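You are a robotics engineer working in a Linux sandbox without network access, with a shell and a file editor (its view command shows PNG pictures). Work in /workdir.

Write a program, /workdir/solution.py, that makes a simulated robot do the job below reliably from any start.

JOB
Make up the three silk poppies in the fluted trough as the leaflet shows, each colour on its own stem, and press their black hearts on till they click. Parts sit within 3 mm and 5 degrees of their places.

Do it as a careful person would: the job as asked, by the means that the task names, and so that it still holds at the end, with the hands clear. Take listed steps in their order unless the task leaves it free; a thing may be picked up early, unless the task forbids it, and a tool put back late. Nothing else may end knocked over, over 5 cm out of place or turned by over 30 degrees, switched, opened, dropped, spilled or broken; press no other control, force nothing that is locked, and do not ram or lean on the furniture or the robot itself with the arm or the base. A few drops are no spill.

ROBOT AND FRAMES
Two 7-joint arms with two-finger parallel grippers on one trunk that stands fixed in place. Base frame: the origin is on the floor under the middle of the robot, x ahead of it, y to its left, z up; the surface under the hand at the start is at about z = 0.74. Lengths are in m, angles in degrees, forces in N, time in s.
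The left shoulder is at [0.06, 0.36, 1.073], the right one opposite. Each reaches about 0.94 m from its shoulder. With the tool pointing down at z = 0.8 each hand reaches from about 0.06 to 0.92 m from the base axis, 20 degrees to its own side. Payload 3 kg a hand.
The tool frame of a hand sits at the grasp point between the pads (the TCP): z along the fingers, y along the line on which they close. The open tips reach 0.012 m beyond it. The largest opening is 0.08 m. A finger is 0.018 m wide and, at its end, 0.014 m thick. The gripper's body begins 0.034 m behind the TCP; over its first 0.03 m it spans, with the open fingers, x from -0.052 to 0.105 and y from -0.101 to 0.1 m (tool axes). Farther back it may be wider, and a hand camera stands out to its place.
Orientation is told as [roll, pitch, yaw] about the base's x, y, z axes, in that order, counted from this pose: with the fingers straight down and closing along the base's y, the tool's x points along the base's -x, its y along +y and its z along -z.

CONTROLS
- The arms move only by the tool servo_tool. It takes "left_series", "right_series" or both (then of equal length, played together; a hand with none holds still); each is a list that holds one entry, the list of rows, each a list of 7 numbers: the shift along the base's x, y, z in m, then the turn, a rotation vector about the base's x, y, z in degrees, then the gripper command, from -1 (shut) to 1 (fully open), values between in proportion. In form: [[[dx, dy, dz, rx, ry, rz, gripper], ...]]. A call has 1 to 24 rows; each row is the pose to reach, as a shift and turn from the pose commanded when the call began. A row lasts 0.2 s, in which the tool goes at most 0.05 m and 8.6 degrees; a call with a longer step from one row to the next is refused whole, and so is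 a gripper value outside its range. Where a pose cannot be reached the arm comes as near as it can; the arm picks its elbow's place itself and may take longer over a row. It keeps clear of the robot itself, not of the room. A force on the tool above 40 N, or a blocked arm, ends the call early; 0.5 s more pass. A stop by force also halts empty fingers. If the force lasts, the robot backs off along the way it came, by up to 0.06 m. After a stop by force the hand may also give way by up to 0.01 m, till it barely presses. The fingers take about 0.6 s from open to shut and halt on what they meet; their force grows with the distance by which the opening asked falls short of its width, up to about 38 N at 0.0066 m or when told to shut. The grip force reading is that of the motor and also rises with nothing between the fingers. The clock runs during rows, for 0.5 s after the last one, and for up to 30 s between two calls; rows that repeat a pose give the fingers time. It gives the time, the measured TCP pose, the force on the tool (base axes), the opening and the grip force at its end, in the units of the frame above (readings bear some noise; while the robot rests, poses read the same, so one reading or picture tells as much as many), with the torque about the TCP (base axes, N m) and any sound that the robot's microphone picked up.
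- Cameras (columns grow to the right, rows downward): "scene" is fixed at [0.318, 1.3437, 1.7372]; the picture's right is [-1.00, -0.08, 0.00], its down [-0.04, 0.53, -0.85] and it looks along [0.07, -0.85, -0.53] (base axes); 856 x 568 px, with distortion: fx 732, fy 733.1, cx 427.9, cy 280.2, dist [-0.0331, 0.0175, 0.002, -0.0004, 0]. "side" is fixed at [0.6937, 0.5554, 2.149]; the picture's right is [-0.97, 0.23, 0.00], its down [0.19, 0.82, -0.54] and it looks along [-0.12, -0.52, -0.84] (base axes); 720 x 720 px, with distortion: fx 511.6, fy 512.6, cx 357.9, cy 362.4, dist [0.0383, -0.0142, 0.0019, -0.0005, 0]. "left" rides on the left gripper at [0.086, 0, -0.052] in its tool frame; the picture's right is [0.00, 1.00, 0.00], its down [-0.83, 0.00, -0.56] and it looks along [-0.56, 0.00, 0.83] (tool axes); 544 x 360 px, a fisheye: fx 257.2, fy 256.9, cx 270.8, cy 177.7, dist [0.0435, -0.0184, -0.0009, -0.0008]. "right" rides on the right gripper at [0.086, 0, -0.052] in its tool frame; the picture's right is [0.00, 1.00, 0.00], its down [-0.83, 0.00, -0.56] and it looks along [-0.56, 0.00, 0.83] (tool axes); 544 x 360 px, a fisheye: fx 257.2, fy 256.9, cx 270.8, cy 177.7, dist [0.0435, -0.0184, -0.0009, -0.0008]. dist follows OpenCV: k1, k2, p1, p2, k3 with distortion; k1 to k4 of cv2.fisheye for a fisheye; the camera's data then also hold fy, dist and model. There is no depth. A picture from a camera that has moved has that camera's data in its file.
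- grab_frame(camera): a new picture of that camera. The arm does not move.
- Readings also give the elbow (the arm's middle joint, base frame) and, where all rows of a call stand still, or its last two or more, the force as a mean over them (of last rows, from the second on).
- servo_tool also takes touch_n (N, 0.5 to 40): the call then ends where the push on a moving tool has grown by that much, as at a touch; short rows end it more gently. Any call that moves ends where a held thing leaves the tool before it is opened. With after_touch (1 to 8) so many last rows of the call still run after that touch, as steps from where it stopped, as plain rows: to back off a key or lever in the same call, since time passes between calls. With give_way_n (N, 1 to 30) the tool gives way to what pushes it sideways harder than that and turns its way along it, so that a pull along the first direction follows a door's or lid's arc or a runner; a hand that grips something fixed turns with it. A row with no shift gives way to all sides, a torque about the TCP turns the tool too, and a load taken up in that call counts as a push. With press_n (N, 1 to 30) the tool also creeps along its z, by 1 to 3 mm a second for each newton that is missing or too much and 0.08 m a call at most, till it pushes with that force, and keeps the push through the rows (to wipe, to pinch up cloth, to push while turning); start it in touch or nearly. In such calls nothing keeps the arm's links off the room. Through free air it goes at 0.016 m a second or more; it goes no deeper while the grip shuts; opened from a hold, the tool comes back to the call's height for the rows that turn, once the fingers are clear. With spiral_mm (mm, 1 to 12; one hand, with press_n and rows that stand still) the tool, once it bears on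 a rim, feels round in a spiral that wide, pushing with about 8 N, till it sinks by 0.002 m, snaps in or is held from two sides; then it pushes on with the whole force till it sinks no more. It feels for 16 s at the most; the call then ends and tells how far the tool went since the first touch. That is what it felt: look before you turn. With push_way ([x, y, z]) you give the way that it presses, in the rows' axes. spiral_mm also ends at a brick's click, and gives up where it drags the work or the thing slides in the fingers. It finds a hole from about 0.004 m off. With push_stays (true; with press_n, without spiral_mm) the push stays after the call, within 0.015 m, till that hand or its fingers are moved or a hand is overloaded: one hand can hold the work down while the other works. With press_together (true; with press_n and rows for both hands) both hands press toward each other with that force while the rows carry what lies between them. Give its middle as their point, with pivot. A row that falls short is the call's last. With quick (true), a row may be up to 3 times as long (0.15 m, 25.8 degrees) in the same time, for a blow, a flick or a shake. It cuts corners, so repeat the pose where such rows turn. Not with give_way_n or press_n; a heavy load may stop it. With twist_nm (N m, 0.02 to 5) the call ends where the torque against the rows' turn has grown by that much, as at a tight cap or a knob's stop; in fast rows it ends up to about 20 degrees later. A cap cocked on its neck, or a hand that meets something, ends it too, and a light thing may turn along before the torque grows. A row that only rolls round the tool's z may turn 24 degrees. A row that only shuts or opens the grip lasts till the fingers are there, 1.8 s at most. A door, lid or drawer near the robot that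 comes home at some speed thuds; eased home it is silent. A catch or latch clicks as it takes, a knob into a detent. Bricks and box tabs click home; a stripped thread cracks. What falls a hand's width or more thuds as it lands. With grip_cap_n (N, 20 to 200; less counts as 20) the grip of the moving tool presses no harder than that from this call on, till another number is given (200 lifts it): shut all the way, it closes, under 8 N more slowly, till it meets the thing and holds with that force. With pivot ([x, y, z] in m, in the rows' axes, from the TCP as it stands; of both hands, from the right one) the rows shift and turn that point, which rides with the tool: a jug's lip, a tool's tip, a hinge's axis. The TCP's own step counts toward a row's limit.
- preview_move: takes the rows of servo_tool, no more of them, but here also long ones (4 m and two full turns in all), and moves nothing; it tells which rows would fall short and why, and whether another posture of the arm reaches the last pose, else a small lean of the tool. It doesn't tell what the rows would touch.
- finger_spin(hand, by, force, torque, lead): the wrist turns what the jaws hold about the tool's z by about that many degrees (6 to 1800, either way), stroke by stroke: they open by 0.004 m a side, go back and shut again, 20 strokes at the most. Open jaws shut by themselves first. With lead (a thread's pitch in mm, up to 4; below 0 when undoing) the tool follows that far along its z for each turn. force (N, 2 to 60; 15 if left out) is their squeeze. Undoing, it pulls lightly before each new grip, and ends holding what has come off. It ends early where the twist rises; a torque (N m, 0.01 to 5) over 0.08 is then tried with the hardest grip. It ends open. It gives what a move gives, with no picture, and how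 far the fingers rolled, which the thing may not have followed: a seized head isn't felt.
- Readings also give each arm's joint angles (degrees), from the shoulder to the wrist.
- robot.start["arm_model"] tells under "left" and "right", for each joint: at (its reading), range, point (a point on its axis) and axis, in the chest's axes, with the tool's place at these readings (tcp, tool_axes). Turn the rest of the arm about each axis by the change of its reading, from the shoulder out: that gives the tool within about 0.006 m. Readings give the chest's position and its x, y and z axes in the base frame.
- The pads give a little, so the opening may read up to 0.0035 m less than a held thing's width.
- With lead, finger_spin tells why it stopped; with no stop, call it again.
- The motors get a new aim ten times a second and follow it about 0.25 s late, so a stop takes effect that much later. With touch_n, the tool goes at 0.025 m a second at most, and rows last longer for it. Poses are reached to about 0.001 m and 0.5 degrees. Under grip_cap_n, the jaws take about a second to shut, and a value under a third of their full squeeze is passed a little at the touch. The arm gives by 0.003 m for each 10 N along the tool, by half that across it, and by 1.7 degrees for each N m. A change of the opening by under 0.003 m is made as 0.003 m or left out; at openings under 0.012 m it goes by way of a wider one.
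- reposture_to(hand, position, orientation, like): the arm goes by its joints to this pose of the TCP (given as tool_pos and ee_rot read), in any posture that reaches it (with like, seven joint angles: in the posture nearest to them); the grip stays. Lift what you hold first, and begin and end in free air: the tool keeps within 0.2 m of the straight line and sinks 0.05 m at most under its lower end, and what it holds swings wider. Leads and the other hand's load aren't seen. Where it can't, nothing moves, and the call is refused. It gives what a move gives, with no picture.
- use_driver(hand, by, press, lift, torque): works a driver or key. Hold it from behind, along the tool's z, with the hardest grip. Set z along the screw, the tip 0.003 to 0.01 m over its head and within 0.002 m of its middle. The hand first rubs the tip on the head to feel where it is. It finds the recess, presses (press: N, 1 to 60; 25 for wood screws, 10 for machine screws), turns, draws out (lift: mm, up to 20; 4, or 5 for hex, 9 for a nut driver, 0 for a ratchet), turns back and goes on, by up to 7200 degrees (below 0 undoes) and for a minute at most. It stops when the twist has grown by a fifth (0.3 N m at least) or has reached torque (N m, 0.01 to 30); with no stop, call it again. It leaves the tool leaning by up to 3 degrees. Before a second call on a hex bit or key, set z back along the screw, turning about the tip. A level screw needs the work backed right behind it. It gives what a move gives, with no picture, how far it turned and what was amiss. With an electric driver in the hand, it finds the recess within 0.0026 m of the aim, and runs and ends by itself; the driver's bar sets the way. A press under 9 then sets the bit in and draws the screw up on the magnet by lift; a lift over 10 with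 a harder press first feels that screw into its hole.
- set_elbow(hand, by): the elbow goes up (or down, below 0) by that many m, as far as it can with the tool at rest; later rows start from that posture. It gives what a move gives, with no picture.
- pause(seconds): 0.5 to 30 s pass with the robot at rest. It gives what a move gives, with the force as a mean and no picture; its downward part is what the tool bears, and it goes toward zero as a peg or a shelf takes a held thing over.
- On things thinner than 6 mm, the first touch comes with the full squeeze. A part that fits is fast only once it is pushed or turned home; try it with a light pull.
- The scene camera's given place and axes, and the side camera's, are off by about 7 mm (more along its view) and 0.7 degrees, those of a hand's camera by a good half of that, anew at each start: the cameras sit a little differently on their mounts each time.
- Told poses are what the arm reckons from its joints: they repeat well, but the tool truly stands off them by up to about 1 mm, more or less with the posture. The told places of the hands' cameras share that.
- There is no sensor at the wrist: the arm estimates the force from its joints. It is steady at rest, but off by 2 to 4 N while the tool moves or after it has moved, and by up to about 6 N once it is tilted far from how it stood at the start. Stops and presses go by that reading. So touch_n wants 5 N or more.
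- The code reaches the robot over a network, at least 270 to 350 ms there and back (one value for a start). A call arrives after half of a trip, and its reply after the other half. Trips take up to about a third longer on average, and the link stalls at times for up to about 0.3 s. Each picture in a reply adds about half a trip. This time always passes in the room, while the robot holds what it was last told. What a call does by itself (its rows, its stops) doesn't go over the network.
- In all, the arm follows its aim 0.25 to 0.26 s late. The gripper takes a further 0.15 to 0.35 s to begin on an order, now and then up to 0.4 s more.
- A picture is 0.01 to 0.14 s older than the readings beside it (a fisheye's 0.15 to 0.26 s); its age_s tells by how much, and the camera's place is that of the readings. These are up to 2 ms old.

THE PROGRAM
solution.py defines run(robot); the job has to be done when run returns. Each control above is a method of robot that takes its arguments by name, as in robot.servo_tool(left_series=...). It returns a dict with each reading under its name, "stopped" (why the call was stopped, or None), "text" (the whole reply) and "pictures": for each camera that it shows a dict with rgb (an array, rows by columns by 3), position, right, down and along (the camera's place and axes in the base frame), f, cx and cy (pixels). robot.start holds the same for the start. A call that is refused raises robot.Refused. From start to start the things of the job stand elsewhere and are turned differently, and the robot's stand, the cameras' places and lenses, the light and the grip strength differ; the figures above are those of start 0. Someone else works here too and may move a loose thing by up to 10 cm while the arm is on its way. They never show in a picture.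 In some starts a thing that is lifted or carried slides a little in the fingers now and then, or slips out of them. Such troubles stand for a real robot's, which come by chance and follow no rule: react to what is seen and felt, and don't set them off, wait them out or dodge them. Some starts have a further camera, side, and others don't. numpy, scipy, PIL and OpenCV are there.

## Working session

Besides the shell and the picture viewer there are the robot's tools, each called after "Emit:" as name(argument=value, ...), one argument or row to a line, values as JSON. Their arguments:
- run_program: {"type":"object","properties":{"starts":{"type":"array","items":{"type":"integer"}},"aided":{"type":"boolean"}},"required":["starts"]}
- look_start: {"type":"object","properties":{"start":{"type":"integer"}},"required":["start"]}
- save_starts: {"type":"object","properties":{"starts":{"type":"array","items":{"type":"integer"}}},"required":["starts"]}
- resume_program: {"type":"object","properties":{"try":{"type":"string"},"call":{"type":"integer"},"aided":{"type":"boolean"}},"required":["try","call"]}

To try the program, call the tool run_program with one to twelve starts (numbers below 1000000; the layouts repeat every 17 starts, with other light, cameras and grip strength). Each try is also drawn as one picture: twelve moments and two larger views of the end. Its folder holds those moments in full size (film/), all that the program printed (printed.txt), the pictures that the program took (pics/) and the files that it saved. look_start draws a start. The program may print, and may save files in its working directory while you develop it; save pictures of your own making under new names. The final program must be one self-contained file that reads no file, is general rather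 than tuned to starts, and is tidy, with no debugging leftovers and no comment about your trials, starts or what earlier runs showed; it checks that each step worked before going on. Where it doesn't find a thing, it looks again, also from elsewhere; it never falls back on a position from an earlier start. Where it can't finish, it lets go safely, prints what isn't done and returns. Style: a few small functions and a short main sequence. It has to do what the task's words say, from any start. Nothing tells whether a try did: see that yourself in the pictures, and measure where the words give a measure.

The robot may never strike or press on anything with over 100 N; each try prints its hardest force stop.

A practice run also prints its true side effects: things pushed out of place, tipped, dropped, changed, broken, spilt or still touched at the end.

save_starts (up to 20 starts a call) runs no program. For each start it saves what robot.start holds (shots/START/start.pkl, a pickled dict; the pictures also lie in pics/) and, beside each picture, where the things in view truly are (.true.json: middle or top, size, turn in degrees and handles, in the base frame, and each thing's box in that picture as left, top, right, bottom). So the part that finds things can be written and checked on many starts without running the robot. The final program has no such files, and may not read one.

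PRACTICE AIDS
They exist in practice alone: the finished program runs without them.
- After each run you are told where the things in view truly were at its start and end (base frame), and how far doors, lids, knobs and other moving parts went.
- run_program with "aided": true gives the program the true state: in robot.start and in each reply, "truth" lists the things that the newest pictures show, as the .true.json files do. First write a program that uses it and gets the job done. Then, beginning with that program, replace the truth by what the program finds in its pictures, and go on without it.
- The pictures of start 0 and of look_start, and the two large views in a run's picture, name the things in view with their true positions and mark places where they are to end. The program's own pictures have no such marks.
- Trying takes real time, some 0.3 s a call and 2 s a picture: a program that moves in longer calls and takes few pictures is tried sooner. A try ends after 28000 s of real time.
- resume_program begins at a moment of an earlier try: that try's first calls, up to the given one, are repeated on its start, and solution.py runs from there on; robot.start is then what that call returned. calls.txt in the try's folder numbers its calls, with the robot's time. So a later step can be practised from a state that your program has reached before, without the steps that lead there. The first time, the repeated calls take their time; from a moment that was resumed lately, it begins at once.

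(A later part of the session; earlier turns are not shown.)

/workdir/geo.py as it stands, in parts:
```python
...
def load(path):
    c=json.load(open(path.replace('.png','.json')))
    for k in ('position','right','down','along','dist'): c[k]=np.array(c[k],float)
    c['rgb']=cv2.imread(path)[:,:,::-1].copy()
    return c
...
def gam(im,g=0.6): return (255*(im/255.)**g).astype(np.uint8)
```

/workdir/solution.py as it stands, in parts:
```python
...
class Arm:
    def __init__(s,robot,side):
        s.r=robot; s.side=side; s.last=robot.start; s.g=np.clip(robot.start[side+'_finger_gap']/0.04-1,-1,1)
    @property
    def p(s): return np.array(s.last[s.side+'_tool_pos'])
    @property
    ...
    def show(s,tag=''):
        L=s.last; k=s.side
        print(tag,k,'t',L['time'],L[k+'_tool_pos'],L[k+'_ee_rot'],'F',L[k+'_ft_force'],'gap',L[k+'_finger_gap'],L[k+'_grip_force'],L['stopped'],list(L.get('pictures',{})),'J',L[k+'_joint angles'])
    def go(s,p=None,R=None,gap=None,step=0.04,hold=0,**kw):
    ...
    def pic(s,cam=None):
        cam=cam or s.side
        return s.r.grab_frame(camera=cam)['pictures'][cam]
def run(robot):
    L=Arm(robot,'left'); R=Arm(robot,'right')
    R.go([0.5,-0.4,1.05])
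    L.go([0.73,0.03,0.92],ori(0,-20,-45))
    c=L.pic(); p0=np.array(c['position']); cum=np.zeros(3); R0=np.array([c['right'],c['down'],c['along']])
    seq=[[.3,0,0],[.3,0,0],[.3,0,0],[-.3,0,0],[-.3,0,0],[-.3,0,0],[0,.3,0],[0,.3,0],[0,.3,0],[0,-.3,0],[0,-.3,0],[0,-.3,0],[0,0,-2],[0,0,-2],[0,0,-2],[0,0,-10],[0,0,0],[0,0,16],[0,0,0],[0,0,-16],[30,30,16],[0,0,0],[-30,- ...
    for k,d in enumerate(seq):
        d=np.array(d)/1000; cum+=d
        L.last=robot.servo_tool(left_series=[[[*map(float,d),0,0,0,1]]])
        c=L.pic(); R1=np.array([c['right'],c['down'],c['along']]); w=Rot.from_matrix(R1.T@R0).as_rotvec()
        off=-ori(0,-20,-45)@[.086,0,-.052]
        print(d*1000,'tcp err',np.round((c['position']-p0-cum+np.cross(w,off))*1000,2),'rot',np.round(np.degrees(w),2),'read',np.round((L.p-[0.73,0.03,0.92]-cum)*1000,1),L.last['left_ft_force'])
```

View /workdir/v/a.png

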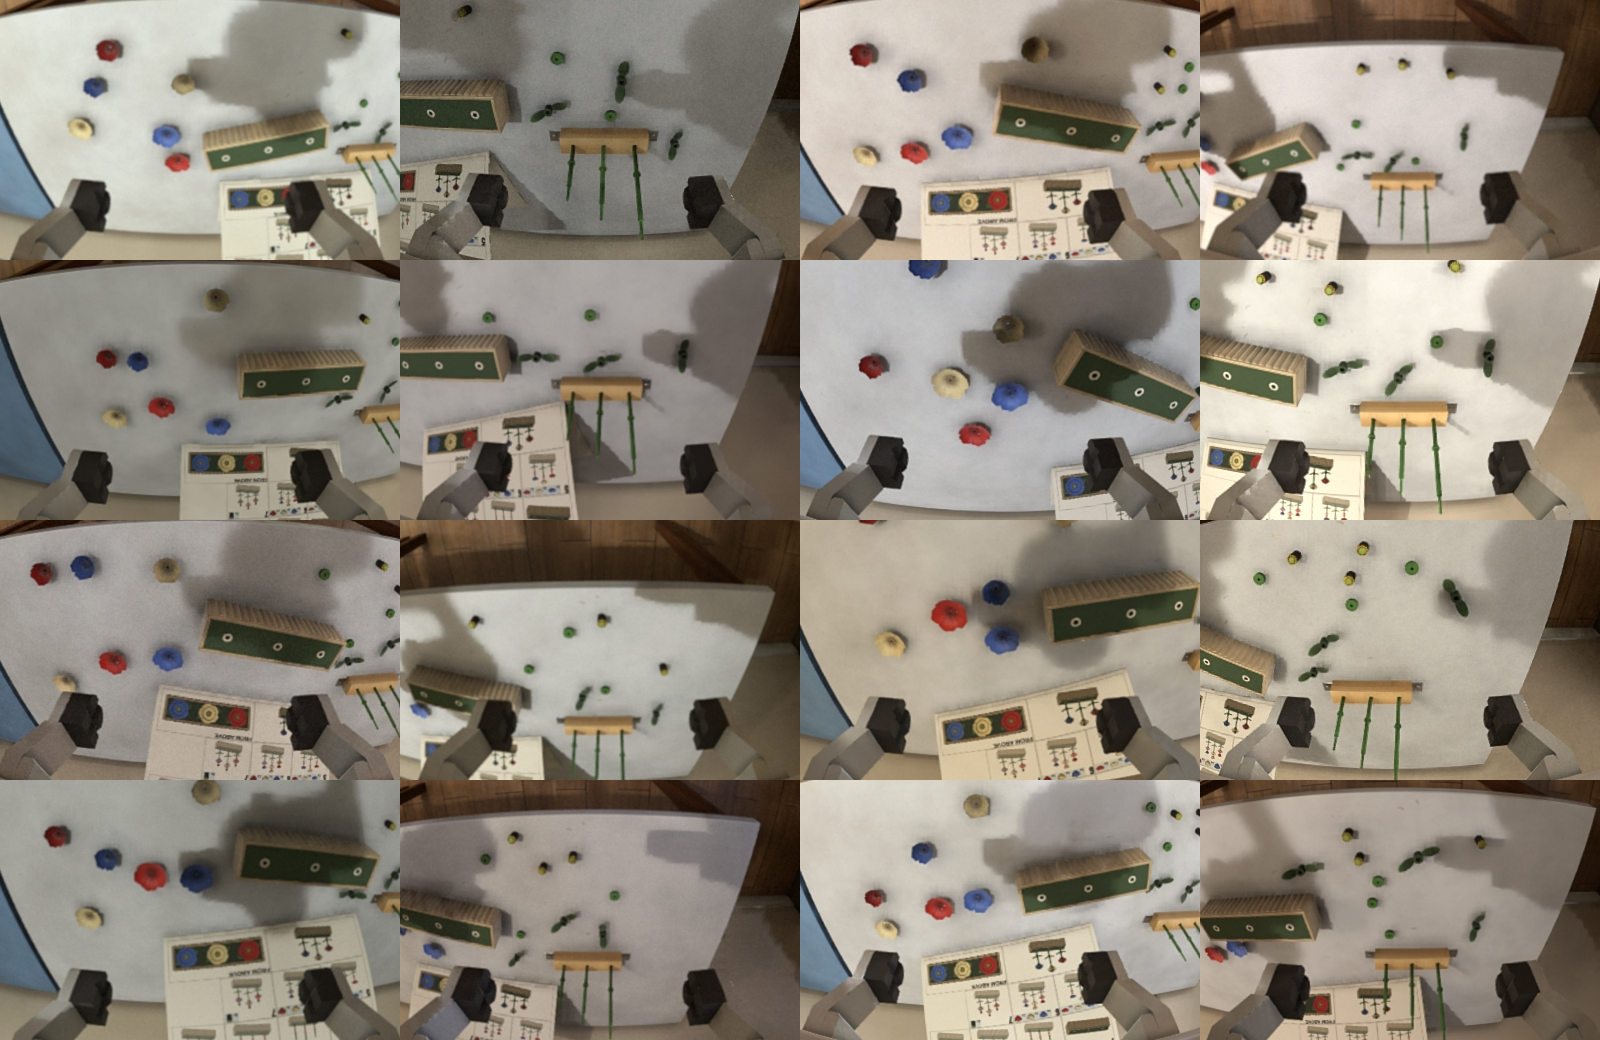

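```bash
cd /workdir; cat > lib0.py <<'E'
import numpy as np, cv2, pickle
from scipy import ndimage as ndi
from scipy.optimize import least_squares
from scipy.spatial.transform import Rotation as Rot
UP=np.array([0.,0,1])
DOWN=np.diag([-1.,1.,-1.])
CAM_AT=np.array([0.086,0,-0.052]); CAM_AXES=np.array([[0,1,0],[-.827,0,-.5622],[-.5622,0,.827]])
def ori(roll=0,pitch=0,yaw=0): return Rot.from_euler('xyz',[roll,pitch,yaw],degrees=True).as_matrix()@DOWN
def unit(v): return v/np.linalg.norm(v,axis=-1,keepdims=True)
class View:
    def __init__(s,pic,mount=np.zeros(6)):
        s.pic=pic; s.rgb=pic['rgb'].astype(np.float32)
        s.told=np.array([pic['right'],pic['down'],pic['along']],float)
        s.R=s.told.T@CAM_AXES; s.tcp=np.array(pic['position'])-s.R@CAM_AT
        s.seat(mount)
    def seat(s,m):
        s.at=np.array(s.pic['position'])+m[:3]@s.told; s.axes=Rot.from_rotvec(m[3:]).as_matrix()@s.told; return s
    def project(s,P):
        c=s.pic; k=c['dist']; q=(np.asarray(P)-s.at)@s.axes.T
        r=np.hypot(q[...,0],q[...,1])+1e-12; t=np.arctan2(r,q[...,2]); t2=t*t
        g=t*(1+t2*(k[0]+t2*(k[1]+t2*(k[2]+t2*k[3]))))/r
        return np.stack([c['cx']+c['f']*g*q[...,0],c['cy']+c['fy']*g*q[...,1]],-1)
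    def sample(s,uv):
        uv=uv.astype(np.float32); return cv2.remap(s.rgb,uv[...,0],uv[...,1],cv2.INTER_CUBIC)
    def inside(s,uv,m=4):
        h,w=s.rgb.shape[:2]
        return (uv[...,0]>m)&(uv[...,0]<w-m)&(uv[...,1]>m)&(uv[...,1]<h-m)&(np.hypot(uv[...,0]-s.pic['cx'],uv[...,1]-s.pic['cy'])<270)
    def patch(s,o,ex,ey,nx,ny,res):
        u,v=np.meshgrid(np.arange(-nx,nx+1)*res,np.arange(-ny,ny+1)*res)
        return s.sample(s.project(o+u[...,None]*ex+v[...,None]*ey))
def circle(c,r,n=32,axis=UP):
    a=np.linspace(0,2*np.pi,n,endpoint=False); e1=unit(np.cross([0,1,0],axis)); e2=np.cross(axis,e1)
    N=np.outer(np.cos(a),e1)+np.outer(np.sin(a),e2)
    return c+r*N,np.cross(axis,N),N
def flanks(v,a,b,r,n):
    P=np.linspace(a,b,n); T=unit(b-a); N=unit(np.cross(T,P-v.at))
    return np.r_[P+r*N,P-r*N],np.tile(T,(2*n,1)),np.r_[N,-N]
def join(*parts): return tuple(np.concatenate(x) for x in zip(*parts))
def edges(v,P,T,N,reach,sign=0):
    uv=v.project(P); t=unit(v.project(P+1e-4*T)-uv); n=np.c_[-t[:,1],t[:,0]]
    n*=np.sign(((v.project(P+1e-4*N)-uv)*n).sum(1))[:,None]
    s=np.arange(-reach-1,reach+1.01,0.25)
    prof=sum(v.sample(uv[:,None]+s[:,None]*n[:,None]+k*t[:,None]) for k in(-1,0,1))/3
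    g=ndi.gaussian_filter1d(prof,2.5,axis=1,order=1,mode='nearest')*4
    e=np.linalg.norm(g,axis=2) if not sign else np.maximum(sign*g.sum(2)/1.73,0)
    k=4+np.argmax((e*np.exp(-0.5*(s/reach)**2))[:,4:-4]*((e>=np.roll(e,1,1))&(e>=np.roll(e,-1,1)))[:,4:-4],1); i=np.arange(len(k))
    a,b,c=e[i,k-1],e[i,k],e[i,k+1]
    off=s[k]+0.25*np.clip(0.5*(a-c)/np.minimum(a-2*b+c,-1e-6),-1,1)
    w=np.clip((b-2)/8,0,1)*(b>=a)*(b>=c)*v.inside(uv)
    return uv+off[:,None]*n,n,w
def fit(views,outline,x0,sd,reaches=(4,2,1.5),sign=0,dbg=None):
    x=x0=np.array(x0,float); sd=np.array(sd,float)
    for reach in reaches:
        found=[edges(v,*outline(v,x),reach,sign) for v in views]
        def res(x): return np.concatenate([w*((v.project(outline(v,x)[0])-uv)*n).sum(1) for v,(uv,n,w) in zip(views,found)])
        wt=np.ones(sum(len(f[2]) for f in found))
        for it in range(8):
            r=res(x); J=np.array([(res(x+d)-r)/1e-3 for d in np.diag(sd*1e-3)]).T
            if it: wt=1/(1+(r/(0.2*reach))**2)
            H=J.T@(J*wt[:,None])/0.4**2+np.eye(len(x))
            x=x-sd*np.linalg.solve(H,J.T@(wt*r)/0.4**2+(x-x0)/sd)
    w=np.concatenate([f[2] for f in found]); good=(np.abs(res(x))<0.6)&(w>0.3)
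    if dbg is not None: dbg.extend([(v,v.project(outline(v,x)[0]),f) for v,f in zip(views,found)])
    return x,good.mean(),sd*np.sqrt(np.diag(np.linalg.inv(H)))
EX,EY=np.eye(3)[:2]
def eyelet(v,h,search=0.012):
    res=0.0005; n=int(search/res); im=v.patch(h,EX,EY,n+20,n+20,res)[...,0]
    r=np.hypot(*np.mgrid[-20:21,-20:21])*res
    _,sc,_,loc=cv2.minMaxLoc(cv2.matchTemplate(im,((r>0.0036)&(r<0.0074)).astype(np.float32),cv2.TM_CCOEFF_NORMED))
    if sc<0.6: return None
    h=h+[(loc[0]-n)*res,(loc[1]-n)*res,0]
    x,q,_=fit([v],lambda v,x:circle(h+[x[0],x[1],0],0.0074+x[2]),[0,0,0],[.002,.002,.0005],(2,1.5),-1)
    return v.project(h+[x[0],x[1],0]) if q>0.7 else None
def calibrate(views,H):
    obs=[(v,k,uv) for v in views for k in range(3) if (uv:=eyelet(v,H[k])) is not None]
    def f(x): return np.concatenate([v.seat(x[:6]).project(H[k]+x[6+3*k:9+3*k])-uv for v,k,uv in obs]+[x[:3]/0.003*0.3,x[3:6]/0.005*0.3])
    r=least_squares(f,np.zeros(15),x_scale=0.001,loss='soft_l1',f_scale=0.4)
    print('cal',len(obs),round(r.fun[:-6].std(),2),np.round(r.x[:3]*1000,2),np.round(np.degrees(r.x[3:6]),2),np.round(H+r.x[6:].reshape(3,3),4).tolist())
    return r.x[:6],H+r.x[6:].reshape(3,3)
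class Arm:
    def __init__(s,robot,side):
        s.r=robot; s.side=side; s.last=robot.start; s.g=np.clip(robot.start[side+'_finger_gap']/0.04-1,-1,1); s.mount=np.zeros(6); s.sync()
    def read(s,k): return np.array(s.last[s.side+'_'+k])
    def sync(s): s.p=s.read('tool_pos'); s.R=ori(*s.read('ee_rot'))
    def show(s,tag=''):
        L=s.last; k=s.side
        print(tag,k[0],L['time'],L[k+'_tool_pos'],'F',L[k+'_ft_force'],'gap',L[k+'_finger_gap'],L[k+'_grip_force'],(L['stopped'] or '')[:90],[x for x in L['text'].split('\n') if not x.startswith(('left','right','time','chest'))])
    def go(s,p=None,R=None,gap=None,step=0.04,hold=0,tag=None,**kw):
        p=s.p if p is None else np.array(p,float); R=s.R if R is None else R
        if gap is not None: s.g=float(np.clip(gap/0.04-1,-1,1))
        while True:
            d=p-s.p; w=Rot.from_matrix(R@s.R.T).as_rotvec(degrees=True)
            n=max(1,int(np.ceil(max(np.linalg.norm(d)/step,np.linalg.norm(w)/8))))
            m=min(n,24-hold)
            rows=[[*(d*k/n),*(w*k/n),s.g] for k in range(1,m+1)]
            rows+= [rows[-1]]*hold
            s.last=s.r.servo_tool(**{s.side+'_series':[[[float(x) for x in r] for r in rows]]},**kw)
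            s.p=s.p+d*m/n; s.R=Rot.from_rotvec(w*m/n,degrees=True).as_matrix()@s.R
            if s.last['stopped']: s.sync()
            if m==n or s.last['stopped']: break
        if tag or s.last['stopped']: s.show(tag or 'STOP')
        return s.last
    def look(s): return View(s.r.grab_frame(camera=s.side)['pictures'][s.side],s.mount)
    def tour(s,C,H,yaw):
        vs=[]
        for (r,p,y,h) in [(0,-10,0,.10),(0,-10,45,.06),(0,-35,0,.05),(0,-10,-45,.06),(0,0,0,.04)]:
            R=ori(r,p,yaw+y); s.go(C-R[:,2]*h,R); vs.append(s.look())
        s.mount,H=calibrate(vs,H); return H
def truth(robot,name): return [t for t in robot.start['truth'] if t['name']==name]
def holes(robot):
    t=truth(robot,'fluted trough')[0]; a=np.radians(t['yaw'])
    return np.array([[t['centre'][0]+k*0.085*np.cos(a),t['centre'][1]+k*0.085*np.sin(a),0.7925] for k in(-1,0,1)])
E
cat > dbg.py <<'E'
import numpy as np, cv2
def overlay(item,size=400,pad=12,flip=True):
    v,uv,(tg,n,w)=item
    ok=v.inside(uv); c=(uv[ok].min(0)+uv[ok].max(0))/2; half=(uv[ok].max(0)-uv[ok].min(0)).max()/2+pad; s=size/(2*half)
    M=np.array([[s,0,size/2-s*c[0]],[0,s,size/2-s*c[1]]])
    im=cv2.warpAffine(v.rgb,M,(size,size),flags=cv2.INTER_CUBIC); im=(255*(np.clip(im,0,255)/255)**0.6).astype(np.uint8)
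    for p,q,k in zip(uv,tg,w):
        a=M@[*p,1]; b=M@[*q,1]
        if k>0.3: cv2.circle(im,(int(b[0]*8),int(b[1]*8)),10,(255,0,0),-1,cv2.LINE_AA,3)
        cv2.circle(im,(int(a[0]*8),int(a[1]*8)),7,(0,255,255),-1,cv2.LINE_AA,3)
    return im[::-1,::-1].copy() if flip else im
def sheet(ims,cols,name):
    h=max(i.shape[0] for i in ims); w=max(i.shape[1] for i in ims); rows=(len(ims)+cols-1)//cols
    M=np.zeros((rows*h,cols*w,3),np.uint8)
    for k,i in enumerate(ims): M[k//cols*h:k//cols*h+i.shape[0],k%cols*w:k%cols*w+i.shape[1]]=i
    cv2.imwrite(name,M[:,:,::-1])
E
cat lib0.py > solution.py; cat >> solution.py <<'E'
def run(robot):
    L=Arm(robot,'left'); R=Arm(robot,'right')
    H=holes(robot); log={}
    R.go([0.5,-0.4,1.05])
    L.go([0.65,0.05,1.0],ori(0,-10,-25))
    log['H']=L.tour(H[1]*.5+H[0]*.5,H,-25); log['mount']=L.mount
    Rg=ori(0,-25,-5); g=np.array([0.86,0.298,0.94-0.031]); back=np.array([-0.04,0,0])
    L.go([0.7,0.2,1.0],Rg,gap=0.03)
    vs=[]
    for dy in(-0.04,0.04):
        L.go(g+back+[0,dy,0.0]); vs.append(L.look().pic)
    log['pre']=vs
    L.go(g+back); L.go(g,step=0.02); log['open']=L.look().pic
    L.go(gap=0,hold=2,grip_cap_n=30,tag='grip'); log['shut']=L.look().pic
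    L.go(g+[0,0,0.04],step=0.01,tag='lift'); L.go(g+[0,0,0.09]);log['up']=L.look().pic
    L.go([0.72,0.15,1.0],ori(0,-25,-25)); log['up2']=L.look().pic
    L.go(log['H'][1]+[0,0,0.165+0.01]); log['hover']=L.look().pic
    R.go([0.6,-0.2,0.95],ori(0,-25,45)); R.go(log['H'][1]+[-0.04,-0.05,0.03],ori(0,-25,55)); log['obs']=R.look().pic
    log['cmd']=(L.p,L.R)
    pickle.dump(log,open('e.pkl','wb'))
E
```

```text
(no output)
```

Emit:
run_program(
  starts=[9],
  aided=true,
)

```text
start 9: the program ran to its end; ended at 49 s after 32 calls; force stops 0; side effects: poppy stem1 is still touched; picture: runs/007_start9/film.png
truly, at the start (base frame, m): fluted trough middle [0.713, -0.034, 0.767], turned -102.0 degrees; short stem middle [0.86, 0.198, 0.812], turned -90.0 degrees; leaf pair middle [0.791, 0.153, 0.748], turned -77.0 degrees; flower calyx middle [0.603, 0.04, 0.744], turned -98.0 degrees; wide petal ring middle [0.785, -0.326, 0.748], turned -73.0 degrees; small petal cup middle [0.595, -0.417, 0.751], turned -95.0 degrees; long stem middle [0.86, 0.299, 0.842], turned -90.0 degrees; leaf pair middle [0.748, 0.253, 0.748], turned -49.0 degrees; flower calyx middle [0.744, 0.139, 0.744], turned -63.0 degrees; wide petal ring middle [0.855, -0.457, 0.748], turned -43.0 degrees; small petal cup middle [0.599, -0.208, 0.751], turned -39.0 degrees; medium stem middle [0.86, 0.247, 0.827], turned -90.0 degrees; leaf pair middle [0.671, 0.389, 0.748], turned 2.0 degrees; flower calyx middle [0.671, 0.213, 0.744], turned -27.0 degrees; wide petal ring middle [0.773, -0.217, 0.748], turned -15.0 degrees; small petal cup middle [0.589, -0.337, 0.751], turned -32.0 degrees
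truly, at the end (base frame, m): fluted trough middle [0.713, -0.034, 0.767], turned -102.0 degrees; short stem middle [0.86, 0.198, 0.812], turned -90.0 degrees; leaf pair middle [0.791, 0.153, 0.748], turned -77.0 degrees; flower calyx middle [0.603, 0.04, 0.744], turned -98.0 degrees; wide petal ring middle [0.785, -0.326, 0.748], turned -73.0 degrees; small petal cup middle [0.595, -0.417, 0.751], turned -95.0 degrees; long stem middle [0.713, -0.034, 0.901], turned -108.0 degrees; leaf pair middle [0.748, 0.253, 0.748], turned -49.0 degrees; flower calyx middle [0.744, 0.139, 0.744], turned -63.0 degrees; wide petal ring middle [0.855, -0.457, 0.748], turned -43.0 degrees; small petal cup middle [0.599, -0.208, 0.751], turned -39.0 degrees; medium stem middle [0.86, 0.247, 0.827], turned -90.0 degrees; leaf pair middle [0.671, 0.389, 0.748], turned 2.0 degrees; flower calyx middle [0.671, 0.213, 0.744], turned -27.0 degrees; wide petal ring middle [0.773, -0.217, 0.748], turned -15.0 degrees; small petal cup middle [0.589, -0.337, 0.751], turned -32.0 degrees
cal 14 0.17 [ 2.07  0.26 -7.57] [0.15 0.1  0.08] [[0.7318, 0.0509, 0.7927], [0.7133, -0.0331, 0.7924], [0.6945, -0.1165, 0.7925]]
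grip l 34.7 [0.86, 0.2985, 0.9092] F [-1.7, 3.4, -1.0] gap 0.0059 32.8  []
lift l 37.1 [0.8599, 0.2975, 0.9491] F [0.7, 0.1, -5.0] gap 0.0062 32.9  []
```

```bash
cd /workdir; cat > t.py <<'E'
from lib0 import *
from dbg import *
from geo import gam
log=pickle.load(open('runs/007_start9/e.pkl','rb')); m=log['mount']
ims=[gam(p['rgb'][::-1,::-1],0.7) for p in [log['pre'][0],log['open'],log['shut'],log['up'],log['hover'],log['obs']]]
sheet(ims,3,'v/a.png')
def stem(L,collar):
    def o(v,x):
        b=x[:3]; ax=unit(np.array([x[3],x[4],1]))
        c=circle(b,0.003+x[5],12,ax); k=(c[2]@unit(b-v.at)*[1,1,0]).sum() if 0 else c[2]@(b-v.at)<0
        c=tuple(a[k] for a in c)
        d=circle(b+ax*collar,0.006+x[6],20,ax); k=np.abs(d[2]@unit(np.cross(ax,b-v.at)))>0.7
        d=tuple(a[k] for a in d)
        return join(flanks(v,b+ax*0.002,b+ax*(collar-0.012),0.003+x[5],20),flanks(v,b+ax*(collar+0.004),b+ax*(L-0.05),0.003+x[5],20),c,d)
    return o
D=[]
for k in ('up','up2','hover'):
    v=View(log[k],m); b=v.tcp-[0,0,0.165]
    x,q,sd=fit([v],stem(0.196,0.084),[*b,0,0,0,0],[.005,.005,.003,.03,.03,.0003,.0005],(6,3,1.5),dbg=D)
    print(k,np.round((x[:3]-v.tcp)*1000,2),np.round(x[3:],4),q,np.round(sd*1000,2), np.round(x[:3],4))
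print(log['cmd'][0],View(log['hover'],m).tcp)
sheet([overlay(d,520) for d in D],3,'v/b.png')
E
python3 t.py
```

```text
up [  -1.54    1.81 -160.11] [-0.0042 -0.0096  0.0003 -0.0003] 0.9583333333333334 [ 1.19  0.13  1.89 11.57  1.35  0.07  0.17] [0.858  0.2998 0.8386]
up2 [  -1.37    2.63 -159.92] [-0.0018 -0.0115  0.0003 -0.0002] 0.875 [ 1.07  0.5   1.88 10.59  5.26  0.07  0.15] [0.7183 0.1526 0.8403]
hover [   0.      2.05 -161.89] [ 0.0076 -0.0164  0.0004 -0.0001] 0.8333333333333334 [ 1.13  0.54  1.94 11.13  5.43  0.08  0.16] [ 0.7128 -0.0318  0.8055]
[ 0.71328306 -0.03305242  0.96742803] [ 0.71277833 -0.03388224  0.96734583]
```

View /workdir/v/a.png

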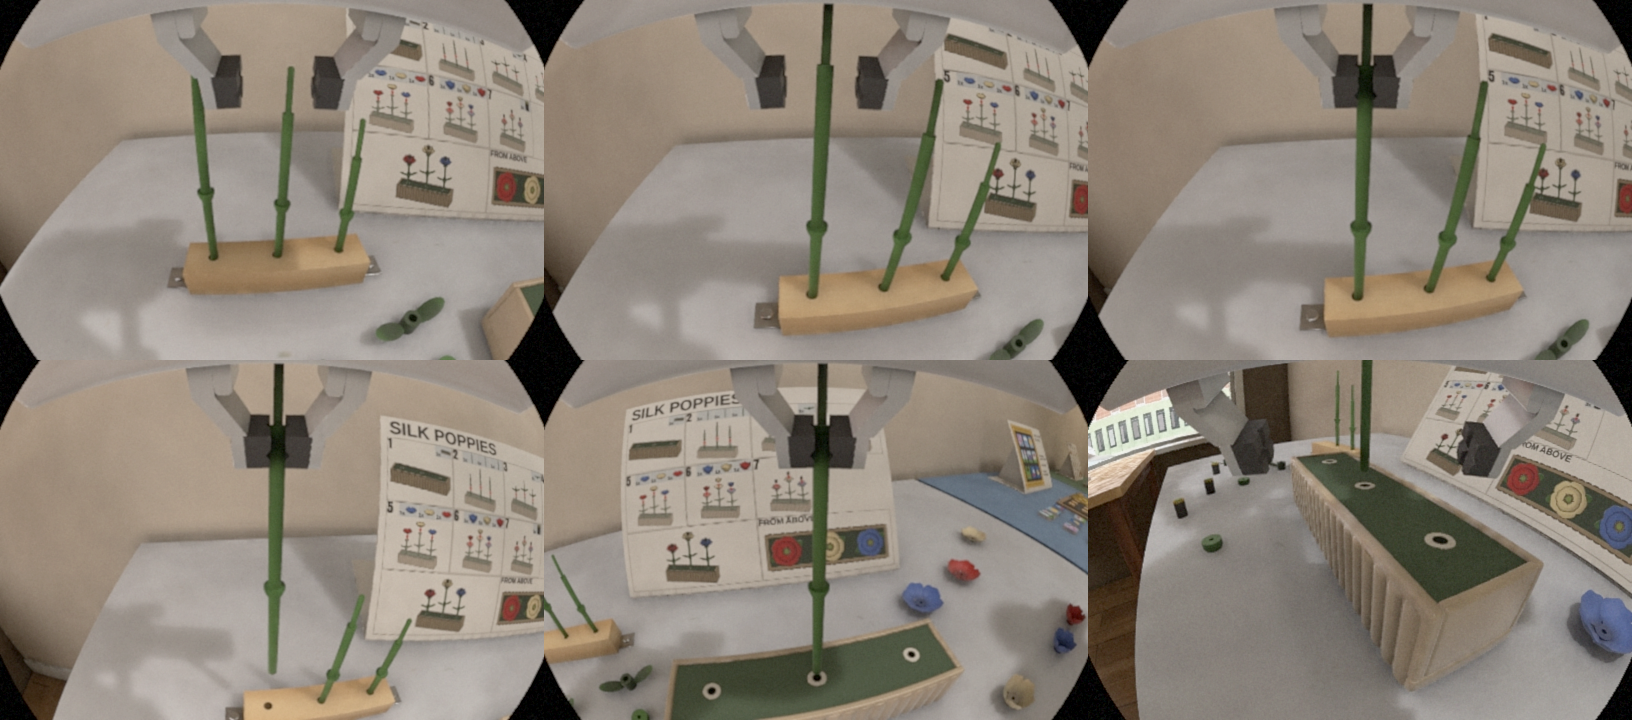

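```bash
cd /workdir; tail -4 runs/007_start9/calls.txt; cat lib0.py > solution.py; cat >> solution.py <<'E'
def run(robot):
    L=Arm(robot,'left'); R=Arm(robot,'right')
    L.p=np.array([0.71328306,-0.03305242,0.96742803]); L.R=ori(0,-25,-25); L.g=-1
    L.mount=np.r_[np.array([2.07,0.26,-7.57])/1000,np.radians([.15,.1,.08])]
    c=L.p+[-0.0009,-0.0007,-0.0105]
    log=[]
    f=np.array([np.cos(-.436),np.sin(-.436),0]); s=np.cross(UP,f)
    for a,b in [(0,0),(0,.5),(0,1),(0,1.5),(0,-.5),(0,-1),(0,-1.5),(.5,0),(1,0),(1.5,0),(-.5,0),(-1,0),(-1.5,0),(0,0)]:
        o=(a*f+b*s)/1000
        L.go(c+o+[0,0,0.006]); L.go(c+o+[0,0,0.002]); v=L.look()
        L.go(c+o-[0,0,0.003],step=0.002,hold=2,tag=f'{a} {b} {np.round((v.tcp-c)@f*1000,2)} {np.round((v.tcp-c)@s*1000,2)}')
        log.append(v.pic)
        L.go(c+o+[0,0,0.006])
    L.go(c-[0,0,0.01],touch_n=8,tag='in')
    if not L.last['stopped']:
        L.go(c-[0,0,0.06],touch_n=8,tag='in')
    L.go(hold=3,tag='rest')
    L.go(gap=0.02,hold=2); L.go(L.p+[0,0,0.05]); log.append(L.look().pic)
    print([t for t in robot.grab_frame(camera='scene')['truth'] if 'long' in t['name']])
    pickle.dump(log,open('e.pkl','wb'))
E
```

```text
29 43.9 s grab_frame
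30 46.4 s servo_tool
31 48.4 s servo_tool
32 48.8 s grab_frame
```

Emit:
resume_program(
  try="007_start9",
  call=31,
  aided=true,
)

```text
start 9: the program ran to its end; ended at 139 s after 77 calls; force stops 0; side effects: none; picture: runs/008_start9/film.png
truly, at the start (base frame, m): fluted trough middle [0.713, -0.034, 0.767], turned -102.0 degrees; short stem middle [0.86, 0.198, 0.812], turned -90.0 degrees; leaf pair middle [0.791, 0.153, 0.748], turned -77.0 degrees; flower calyx middle [0.603, 0.04, 0.744], turned -98.0 degrees; wide petal ring middle [0.785, -0.326, 0.748], turned -73.0 degrees; small petal cup middle [0.595, -0.417, 0.751], turned -95.0 degrees; long stem middle [0.86, 0.299, 0.842], turned -90.0 degrees; leaf pair middle [0.748, 0.253, 0.748], turned -49.0 degrees; flower calyx middle [0.744, 0.139, 0.744], turned -63.0 degrees; wide petal ring middle [0.855, -0.457, 0.748], turned -43.0 degrees; small petal cup middle [0.599, -0.208, 0.751], turned -39.0 degrees; medium stem middle [0.86, 0.247, 0.827], turned -90.0 degrees; leaf pair middle [0.671, 0.389, 0.748], turned 2.0 degrees; flower calyx middle [0.671, 0.213, 0.744], turned -27.0 degrees; wide petal ring middle [0.773, -0.217, 0.748], turned -15.0 degrees; small petal cup middle [0.589, -0.337, 0.751], turned -32.0 degrees
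truly, at the end (base frame, m): fluted trough middle [0.713, -0.034, 0.767], turned -102.0 degrees; short stem middle [0.86, 0.198, 0.812], turned -90.0 degrees; leaf pair middle [0.791, 0.153, 0.748], turned -77.0 degrees; flower calyx middle [0.603, 0.04, 0.744], turned -98.0 degrees; wide petal ring middle [0.785, -0.326, 0.748], turned -73.0 degrees; small petal cup middle [0.595, -0.417, 0.751], turned -95.0 degrees; long stem middle [0.713, -0.034, 0.856], turned -108.0 degrees; leaf pair middle [0.748, 0.253, 0.748], turned -49.0 degrees; flower calyx middle [0.744, 0.139, 0.744], turned -63.0 degrees; wide petal ring middle [0.855, -0.457, 0.748], turned -43.0 degrees; small petal cup middle [0.599, -0.208, 0.751], turned -39.0 degrees; medium stem middle [0.86, 0.247, 0.827], turned -90.0 degrees; leaf pair middle [0.671, 0.389, 0.748], turned 2.0 degrees; flower calyx middle [0.671, 0.213, 0.744], turned -27.0 degrees; wide petal ring middle [0.773, -0.217, 0.748], turned -15.0 degrees; small petal cup middle [0.589, -0.337, 0.751], turned -32.0 degrees
0 0 0.39 0.61 l 52.4 [0.7135, -0.0335, 0.9674] F [-2.1, 0.4, -1.9] gap 0.0062 33.4  []
0 0.5 0.47 0.43 l 58.2 [0.7133, -0.0335, 0.9675] F [0.5, 2.1, -0.9] gap 0.0062 32.7  []
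0 1 -0.13 1.48 l 63.9 [0.7133, -0.0325, 0.9672] F [0.5, 1.1, -0.2] gap 0.0062 33.5  []
0 1.5 -0.04 1.52 l 69.7 [0.7135, -0.0325, 0.9675] F [1.1, -0.5, 0.1] gap 0.0062 33.3  []
0 -0.5 0.06 0.37 l 76.9 [0.7128, -0.0333, 0.9669] F [0.7, -1.2, -1.4] gap 0.0062 32.8  []
0 -1 0.52 -0.58 l 82.7 [0.713, -0.0346, 0.9684] F [-0.7, -0.1, -0.6] gap 0.0062 33.2  []
0 -1.5 0.71 -0.3 l 88.3 [0.7135, -0.0344, 0.9697] F [0.9, 0.1, -1.4] gap 0.0062 33.6  []
0.5 0 0.83 0.87 l 94.0 [0.7139, -0.0338, 0.9693] F [0.6, 0.2, -0.7] gap 0.0062 33.3  []
1 0 1.54 0.54 l 99.8 [0.7144, -0.0337, 0.9691] F [2.3, -0.3, -0.8] gap 0.0062 32.9  []
1.5 0 1.76 0.53 l 105.7 [0.7146, -0.0337, 0.969] F [0.5, 0.0, -0.2] gap 0.0062 32.5  []
-0.5 0 -0.03 0.34 l 111.3 [0.7127, -0.0334, 0.9693] F [0.6, -1.3, -0.6] gap 0.0062 33.2  []
-1 0 0.15 0.42 l 117.2 [0.713, -0.0337, 0.9692] F [1.7, 1.0, 0.1] gap 0.0062 32.8  []
-1.5 0 -0.96 0.71 l 123.1 [0.7121, -0.033, 0.9695] F [1.1, 1.0, -2.5] gap 0.0062 32.7  []
0 0 0.54 0.3 l 128.8 [0.7134, -0.0337, 0.9697] F [1.4, 0.3, -1.2] gap 0.0062 32.8  []
in l 131.2 [0.7136, -0.0337, 0.9662] F [-0.4, 1.2, -0.9] gap 0.0062 33.0  []
in l 132.4 [0.7137, -0.0336, 0.9665] F [-0.5, 1.1, -0.9] gap 0.0062 33.3  []
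rest l 134.2 [0.7137, -0.0336, 0.9665] F [-0.4, 1.1, -0.9] gap 0.0062 32.7  []
[{'name': 'long stem', 'centre': [0.713, -0.034, 0.856], 'size': [0.012, 0.012, 0.196], 'yaw': -108.0, 'tilt': 0, 'foot_top_z': [0.758, 0.954]}]
```

```bash
cd /workdir; python3 - <<'E'
s=open('solution.py').read()
s=s.replace("    log=[]\n    f=","    log=[]\n    R.go([0.55,-0.35,1.0],ori())\n    f=")
open('solution.py','w').write(s)
E
```

```text
(no output)
```

Emit:
resume_program(
  try="007_start9",
  call=31,
  aided=true,
)

```text
start 9: the program ran to its end; ended at 140 s after 77 calls; force stops 0; side effects: none; picture: runs/009_start9/film.png
truly, at the start (base frame, m): fluted trough middle [0.713, -0.034, 0.767], turned -102.0 degrees; short stem middle [0.86, 0.198, 0.812], turned -90.0 degrees; leaf pair middle [0.791, 0.153, 0.748], turned -77.0 degrees; flower calyx middle [0.603, 0.04, 0.744], turned -98.0 degrees; wide petal ring middle [0.785, -0.326, 0.748], turned -73.0 degrees; small petal cup middle [0.595, -0.417, 0.751], turned -95.0 degrees; long stem middle [0.86, 0.299, 0.842], turned -90.0 degrees; leaf pair middle [0.748, 0.253, 0.748], turned -49.0 degrees; flower calyx middle [0.744, 0.139, 0.744], turned -63.0 degrees; wide petal ring middle [0.855, -0.457, 0.748], turned -43.0 degrees; small petal cup middle [0.599, -0.208, 0.751], turned -39.0 degrees; medium stem middle [0.86, 0.247, 0.827], turned -90.0 degrees; leaf pair middle [0.671, 0.389, 0.748], turned 2.0 degrees; flower calyx middle [0.671, 0.213, 0.744], turned -27.0 degrees; wide petal ring middle [0.773, -0.217, 0.748], turned -15.0 degrees; small petal cup middle [0.589, -0.337, 0.751], turned -32.0 degrees
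truly, at the end (base frame, m): fluted trough middle [0.713, -0.034, 0.767], turned -102.0 degrees; short stem middle [0.86, 0.198, 0.812], turned -90.0 degrees; leaf pair middle [0.791, 0.153, 0.748], turned -77.0 degrees; flower calyx middle [0.603, 0.04, 0.744], turned -98.0 degrees; wide petal ring middle [0.785, -0.326, 0.748], turned -73.0 degrees; small petal cup middle [0.595, -0.417, 0.751], turned -95.0 degrees; long stem middle [0.798, -0.05, 0.777], turned -95.0 degrees; leaf pair middle [0.748, 0.253, 0.748], turned -49.0 degrees; flower calyx middle [0.744, 0.139, 0.744], turned -63.0 degrees; wide petal ring middle [0.855, -0.457, 0.748], turned -43.0 degrees; small petal cup middle [0.599, -0.208, 0.751], turned -39.0 degrees; medium stem middle [0.86, 0.247, 0.827], turned -90.0 degrees; leaf pair middle [0.671, 0.389, 0.748], turned 2.0 degrees; flower calyx middle [0.671, 0.213, 0.744], turned -27.0 degrees; wide petal ring middle [0.773, -0.217, 0.748], turned -15.0 degrees; small petal cup middle [0.589, -0.337, 0.751], turned -32.0 degrees
0 0 -0.18 -0.32 l 55.7 [0.7126, -0.0338, 0.9543] F [0.0, 0.4, -1.4] gap 0.0062 33.3  []
0 0.5 0.19 -0.16 l 61.5 [0.7128, -0.034, 0.9537] F [-0.3, 1.1, -1.8] gap 0.0062 33.1  []
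0 1 -0.19 1.1 l 67.3 [0.7131, -0.0335, 0.954] F [1.4, 2.7, -0.9] gap 0.0062 32.3  []
0 1.5 0.0 1.44 l 73.0 [0.7133, -0.0324, 0.9535] F [1.9, -1.2, -2.7] gap 0.0062 33.0  []
0 -0.5 -0.15 -0.83 l 78.8 [0.7128, -0.0338, 0.9541] F [0.0, 0.2, -0.7] gap 0.0062 32.6  []
0 -1 -0.11 -0.89 l 84.6 [0.7124, -0.0344, 0.9563] F [-1.9, -0.7, 2.8] gap 0.0062 32.8  []
0 -1.5 0.27 -1.69 l 90.4 [0.7123, -0.0353, 0.9564] F [-0.1, 2.5, 3.1] gap 0.0062 33.0  []
0.5 0 0.31 -0.15 l 96.2 [0.7132, -0.034, 0.9539] F [1.7, -0.4, -1.4] gap 0.0062 33.0  []
1 0 0.41 0.12 l 102.0 [0.7133, -0.0342, 0.954] F [1.3, -0.7, 0.4] gap 0.0062 33.2  []
1.5 0 1.85 0.38 l 107.7 [0.7144, -0.0351, 0.9541] F [0.0, 0.9, 0.1] gap 0.0062 33.0  []
-0.5 0 -0.28 -0.79 l 113.3 [0.7121, -0.0341, 0.9564] F [-0.5, -0.2, 3.8] gap 0.0062 33.0  []
-1 0 -0.49 -0.29 l 119.3 [0.7122, -0.0344, 0.9563] F [0.4, -0.2, 2.1] gap 0.0062 33.4  []
-1.5 0 -1.26 -0.53 l 125.1 [0.7113, -0.0338, 0.9564] F [0.9, 1.3, 1.3] gap 0.0062 32.7  []
0 0 0.27 -0.06 l 130.8 [0.7128, -0.034, 0.9563] F [-0.8, 0.3, 3.2] gap 0.0062 33.3  []
in l 133.6 [0.7128, -0.0341, 0.9564] F [0.0, -1.9, 0.0] gap 0.0062 33.2 stopped in row 1 (left hand): the force on the tool changed by as much as was asked; the c ["stopped in row 1 (left hand): the force on the tool changed by as much as was asked; the commanded pose now lies on the row's line, as far along as the tool got"]
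rest l 135.3 [0.7128, -0.0342, 0.9564] F [0.2, -1.9, -0.8] gap 0.0062 33.1  []
[{'name': 'long stem', 'centre': [0.798, -0.05, 0.777], 'size': [0.012, 0.012, 0.196], 'yaw': -95.0, 'tilt': 111, 'foot_top_z': [0.735, 0.819]}]
```

```bash
cd /workdir; tail -4 runs/008_start9/calls.txt; cat lib0.py > solution.py; cat >> solution.py <<'E'
def tell(robot,name,near):
    ts=[t for t in robot.grab_frame(camera='side')['truth'] if name in t['name']]
    t=min(ts,key=lambda t:np.linalg.norm(np.array(t['centre'][:2])-near[:2])); print(t)
def scan(A,c,head,n,pitch,depth=0.003):
    f=np.array([np.cos(np.radians(head)),np.sin(np.radians(head)),0]); s=np.cross(UP,f); ok=[]
    for a in np.arange(-n,n+1)*pitch:
        row=''
        for b in np.arange(-n,n+1)*pitch:
            o=a*f+b*s
            rows=[[*(c+o+[0,0,z]-A.p),0,0,0,A.g] for z in (0.006,0.006,0.002,0.0,-depth/2,-depth,-depth)]
            A.last=A.r.servo_tool(**{A.side+'_series':[[[float(x) for x in r] for r in rows]]}); A.p=c+o+[0,0,-depth]
            lag=A.read('tool_pos')[2]-A.p[2]; row+='%5.1f'%(lag*1000)
            if lag<0.001: ok.append(o)
            A.go(c+o+[0,0,0.006])
        print('%5.1f |'%(a*1000),row,A.read('finger_gap'))
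    return np.mean(ok,0) if ok else None
def run(robot):
    L=Arm(robot,'left'); R=Arm(robot,'right')
    L.mount=np.r_[np.array([2.07,0.26,-7.57])/1000,np.radians([.15,.1,.08])]
    log=[]
    R.go([0.55,-0.35,1.0],ori())
    tip=np.array([0.7133,-0.0335,0.954])
    def pick(A,xy,z,Rg,gap):
        A.go([*xy,1.02],Rg,gap=gap); A.go([*xy,z+0.03]); A.go([*xy,z]); A.go(gap=0,hold=2,grip_cap_n=20,tag='grip'); A.go([*xy,z+0.05]); log.append(A.look().pic); A.go([*xy,1.02])
    pick(L,(0.671,0.389),0.760,ori(0,-20,2),0.035)
    L.go(tip+[0,0,0.06],ori(0,-20,-77)); c=tip+[0,0,0.020]; L.go(c+[0,0,0.006]); log.append(L.look().pic)
    o=scan(L,c,-77,2,0.0012)
    L.go(c+o+[0,0,0.006]); L.go(c+o-[0,0,0.045],step=0.01,tag='down'); tell(robot,'leaf',tip); log.append(L.look().pic)
    L.go(gap=0.03,hold=2,tag='open'); tell(robot,'leaf',tip); tell(robot,'long',tip); log.append(L.look().pic)
    L.go(L.p+[0,0,0.09])
    pick(L,(0.671,0.213),0.756,ori(0,-20,-20),0.035)
    L.go(tip+[0,0,0.06],ori(0,-20,-30)); c=tip+[0,0,0.016]; L.go(c+[0,0,0.006]); log.append(L.look().pic)
    o=scan(L,c,-30,3,0.0006); log.append(L.look().pic)
    if o is not None:
        L.go(c+o+[0,0,0.006]); L.go(c+o-[0,0,0.04],touch_n=7,tag='down'); tell(robot,'calyx',tip); log.append(L.look().pic)
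        L.go(gap=0.03,hold=2,tag='open'); tell(robot,'calyx',tip); tell(robot,'long',tip)
        L.go(L.p+[0,0,0.06]); log.append(L.look().pic)
    pickle.dump(log,open('e.pkl','wb'))
E
```

```text
105 136.3 s servo_tool
106 137.6 s servo_tool
107 138.0 s grab_frame
108 138.7 s grab_frame
```

Emit:
resume_program(
  try="008_start9",
  call=106,
  aided=true,
)

```text
start 9: the program ran to its end; ended at 446 s after 188 calls; force stops 0; side effects: none; picture: runs/010_start9/film.png
truly, at the start (base frame, m): fluted trough middle [0.713, -0.034, 0.767], turned -102.0 degrees; short stem middle [0.86, 0.198, 0.812], turned -90.0 degrees; leaf pair middle [0.791, 0.153, 0.748], turned -77.0 degrees; flower calyx middle [0.603, 0.04, 0.744], turned -98.0 degrees; wide petal ring middle [0.785, -0.326, 0.748], turned -73.0 degrees; small petal cup middle [0.595, -0.417, 0.751], turned -95.0 degrees; long stem middle [0.86, 0.299, 0.842], turned -90.0 degrees; leaf pair middle [0.748, 0.253, 0.748], turned -49.0 degrees; flower calyx middle [0.744, 0.139, 0.744], turned -63.0 degrees; wide petal ring middle [0.855, -0.457, 0.748], turned -43.0 degrees; small petal cup middle [0.599, -0.208, 0.751], turned -39.0 degrees; medium stem middle [0.86, 0.247, 0.827], turned -90.0 degrees; leaf pair middle [0.671, 0.389, 0.748], turned 2.0 degrees; flower calyx middle [0.671, 0.213, 0.744], turned -27.0 degrees; wide petal ring middle [0.773, -0.217, 0.748], turned -15.0 degrees; small petal cup middle [0.589, -0.337, 0.751], turned -32.0 degrees
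truly, at the end (base frame, m): fluted trough middle [0.713, -0.034, 0.767], turned -102.0 degrees; short stem middle [0.86, 0.198, 0.812], turned -90.0 degrees; leaf pair middle [0.791, 0.153, 0.748], turned -77.0 degrees; flower calyx middle [0.603, 0.04, 0.744], turned -98.0 degrees; wide petal ring middle [0.785, -0.326, 0.748], turned -73.0 degrees; small petal cup middle [0.595, -0.417, 0.751], turned -95.0 degrees; long stem middle [0.713, -0.034, 0.856], turned -109.0 degrees; leaf pair middle [0.748, 0.253, 0.748], turned -49.0 degrees; flower calyx middle [0.744, 0.139, 0.744], turned -63.0 degrees; wide petal ring middle [0.855, -0.457, 0.748], turned -43.0 degrees; small petal cup middle [0.599, -0.208, 0.751], turned -39.0 degrees; medium stem middle [0.86, 0.247, 0.827], turned -90.0 degrees; leaf pair middle [0.713, -0.034, 0.854], turned -77.0 degrees; flower calyx middle [0.713, -0.034, 0.931], turned -40.0 degrees; wide petal ring middle [0.773, -0.217, 0.748], turned -15.0 degrees; small petal cup middle [0.589, -0.337, 0.751], turned -32.0 degrees
grip l 149.3 [0.6707, 0.388, 0.7604] F [1.0, 1.6, -0.6] gap 0.0139 17.9  []
 -2.4 |   0.4  0.7  0.6  0.6  1.0 0.0139
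 -1.2 |   3.5  0.9  0.7  1.0  0.3 0.0139
  0.0 |   0.9  0.7  0.4  0.4  0.8 0.0139
  1.2 |   3.5  1.0  0.6  0.2  3.4 0.0139
  2.4 |   3.5  3.6  0.9  0.6  3.5 0.0139
down l 247.1 [0.7137, -0.033, 0.9297] F [0.1, -1.3, -1.0] gap 0.0139 18.4  []
{'name': 'leaf pair', 'centre': [0.713, -0.034, 0.918], 'size': [0.073, 0.015, 0.017], 'yaw': -77.0, 'tilt': 0, 'foot_top_z': [0.909, 0.927]}
open l 250.1 [0.7136, -0.033, 0.9297] F [0.0, -1.2, -0.9] gap 0.0301 0.2  []
{'name': 'leaf pair', 'centre': [0.713, -0.034, 0.854], 'size': [0.073, 0.015, 0.017], 'yaw': -77.0, 'tilt': 0, 'foot_top_z': [0.846, 0.863]}
{'name': 'long stem', 'centre': [0.713, -0.034, 0.856], 'size': [0.012, 0.012, 0.196], 'yaw': -108.0, 'tilt': 0, 'foot_top_z': [0.758, 0.954]}
grip l 261.4 [0.6711, 0.2139, 0.7569] F [0.7, 1.1, -1.3] gap 0.0177 18.1  []
 -1.8 |   4.1  3.8  4.0  3.8  4.0  4.0  3.9 0.0177
 -1.2 |   4.1  3.9  3.8  0.7  0.8  3.8  3.8 0.0174
 -0.6 |   3.9  4.0  0.9  0.6  0.7  3.8  0.8 0.0174
  0.0 |   4.0  3.7  3.9  0.3  0.4  0.9  0.4 0.0174
  0.6 |   4.0  3.9  3.8  0.7  1.1  1.2  3.8 0.0174
  1.2 |   4.0  4.1  3.8  3.7  3.7  3.6  3.7 0.0174
  1.8 |   3.7  3.8  3.6  3.8  3.8  3.7  3.5 0.0174
down l 439.9 [0.7133, -0.0337, 0.9424] F [1.4, 1.8, -1.3] gap 0.0174 17.3 stopped in row 2 (left hand): the force on the tool changed by as much as was asked; the c ["stopped in row 2 (left hand): the force on the tool changed by as much as was asked; the commanded pose now lies on the row's line, as far along as the tool got"]
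{'name': 'flower calyx', 'centre': [0.713, -0.034, 0.932], 'size': [0.019, 0.019, 0.009], 'yaw': -40.0, 'tilt': 1, 'foot_top_z': [0.927, 0.937]}
open l 443.0 [0.7133, -0.0335, 0.9429] F [1.1, 1.7, -1.2] gap 0.0304 0.1  []
{'name': 'flower calyx', 'centre': [0.713, -0.034, 0.931], 'size': [0.019, 0.019, 0.009], 'yaw': -40.0, 'tilt': 0, 'foot_top_z': [0.927, 0.936]}
{'name': 'long stem', 'centre': [0.713, -0.034, 0.856], 'size': [0.012, 0.012, 0.196], 'yaw': -109.0, 'tilt': 0, 'foot_top_z': [0.758, 0.954]}
```

```bash
cd /workdir
tail -2 runs/010_start9/calls.txt; python3 - <<'E'
s=open('solution.py').read()
s=s[:s.index("    R.go([0.55,-0.35,1.0],ori())\n    tip=")]+'''
    L.go([0.55,0.35,1.05],ori())
    tip=np.array([0.7133,-0.0335,0.954])
    def pick(A,xy,z,Rg,gap):
        A.go([*xy,1.02],Rg,gap=gap); A.go([*xy,z+0.03]); A.go([*xy,z]); log.append(A.look().pic); A.go(gap=0,hold=2,grip_cap_n=20,tag='grip'); A.go([*xy,z+0.05]); log.append(A.look().pic); A.go([*xy,1.02])
    for name,xy,z,gap,head in (('ring',(0.773,-0.217),0.759,0.075,10),('cup',(0.589,-0.337),0.766,0.06,10)):
        pick(R,xy,z,ori(0,-20,head),gap); tell(robot,name,R.p)
        R.go(tip+[0,0,0.06],ori(0,-20,30)); c=tip+[0,0,z-0.74]; R.go(c+[0,0,0.006]); log.append(R.look().pic); tell(robot,name,tip)
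        o=scan(R,c,30,2,0.0008); log.append(R.look().pic); tell(robot,name,tip)
        if o is None: break
        R.go(c+o+[0,0,0.006]); R.go(c+o-[0,0,0.04],touch_n=7,tag='down'); tell(robot,name,tip); log.append(R.look().pic)
        R.go(gap=gap,hold=2,tag='open'); tell(robot,name,tip); tell(robot,'long',tip)
        R.go(R.p+[0,0,0.06]); log.append(R.look().pic)
    R.go([0.55,-0.35,1.05],ori())
    pick(L,(0.638,0.328),0.767,ori(0,-10,-20),0.035)
    L.go(tip+[0,0,0.06],ori(0,-10,-30)); c=tip+[0,0,0.027]; L.go(c+[0,0,0.006]); log.append(L.look().pic)
    o=scan(L,c,-30,2,0.001); log.append(L.look().pic)
    pickle.dump(log,open('e.pkl','wb'))
'''
open('solution.py','w').write(s)
E
```

```text
293 445.6 s servo_tool
294 445.9 s grab_frame
```

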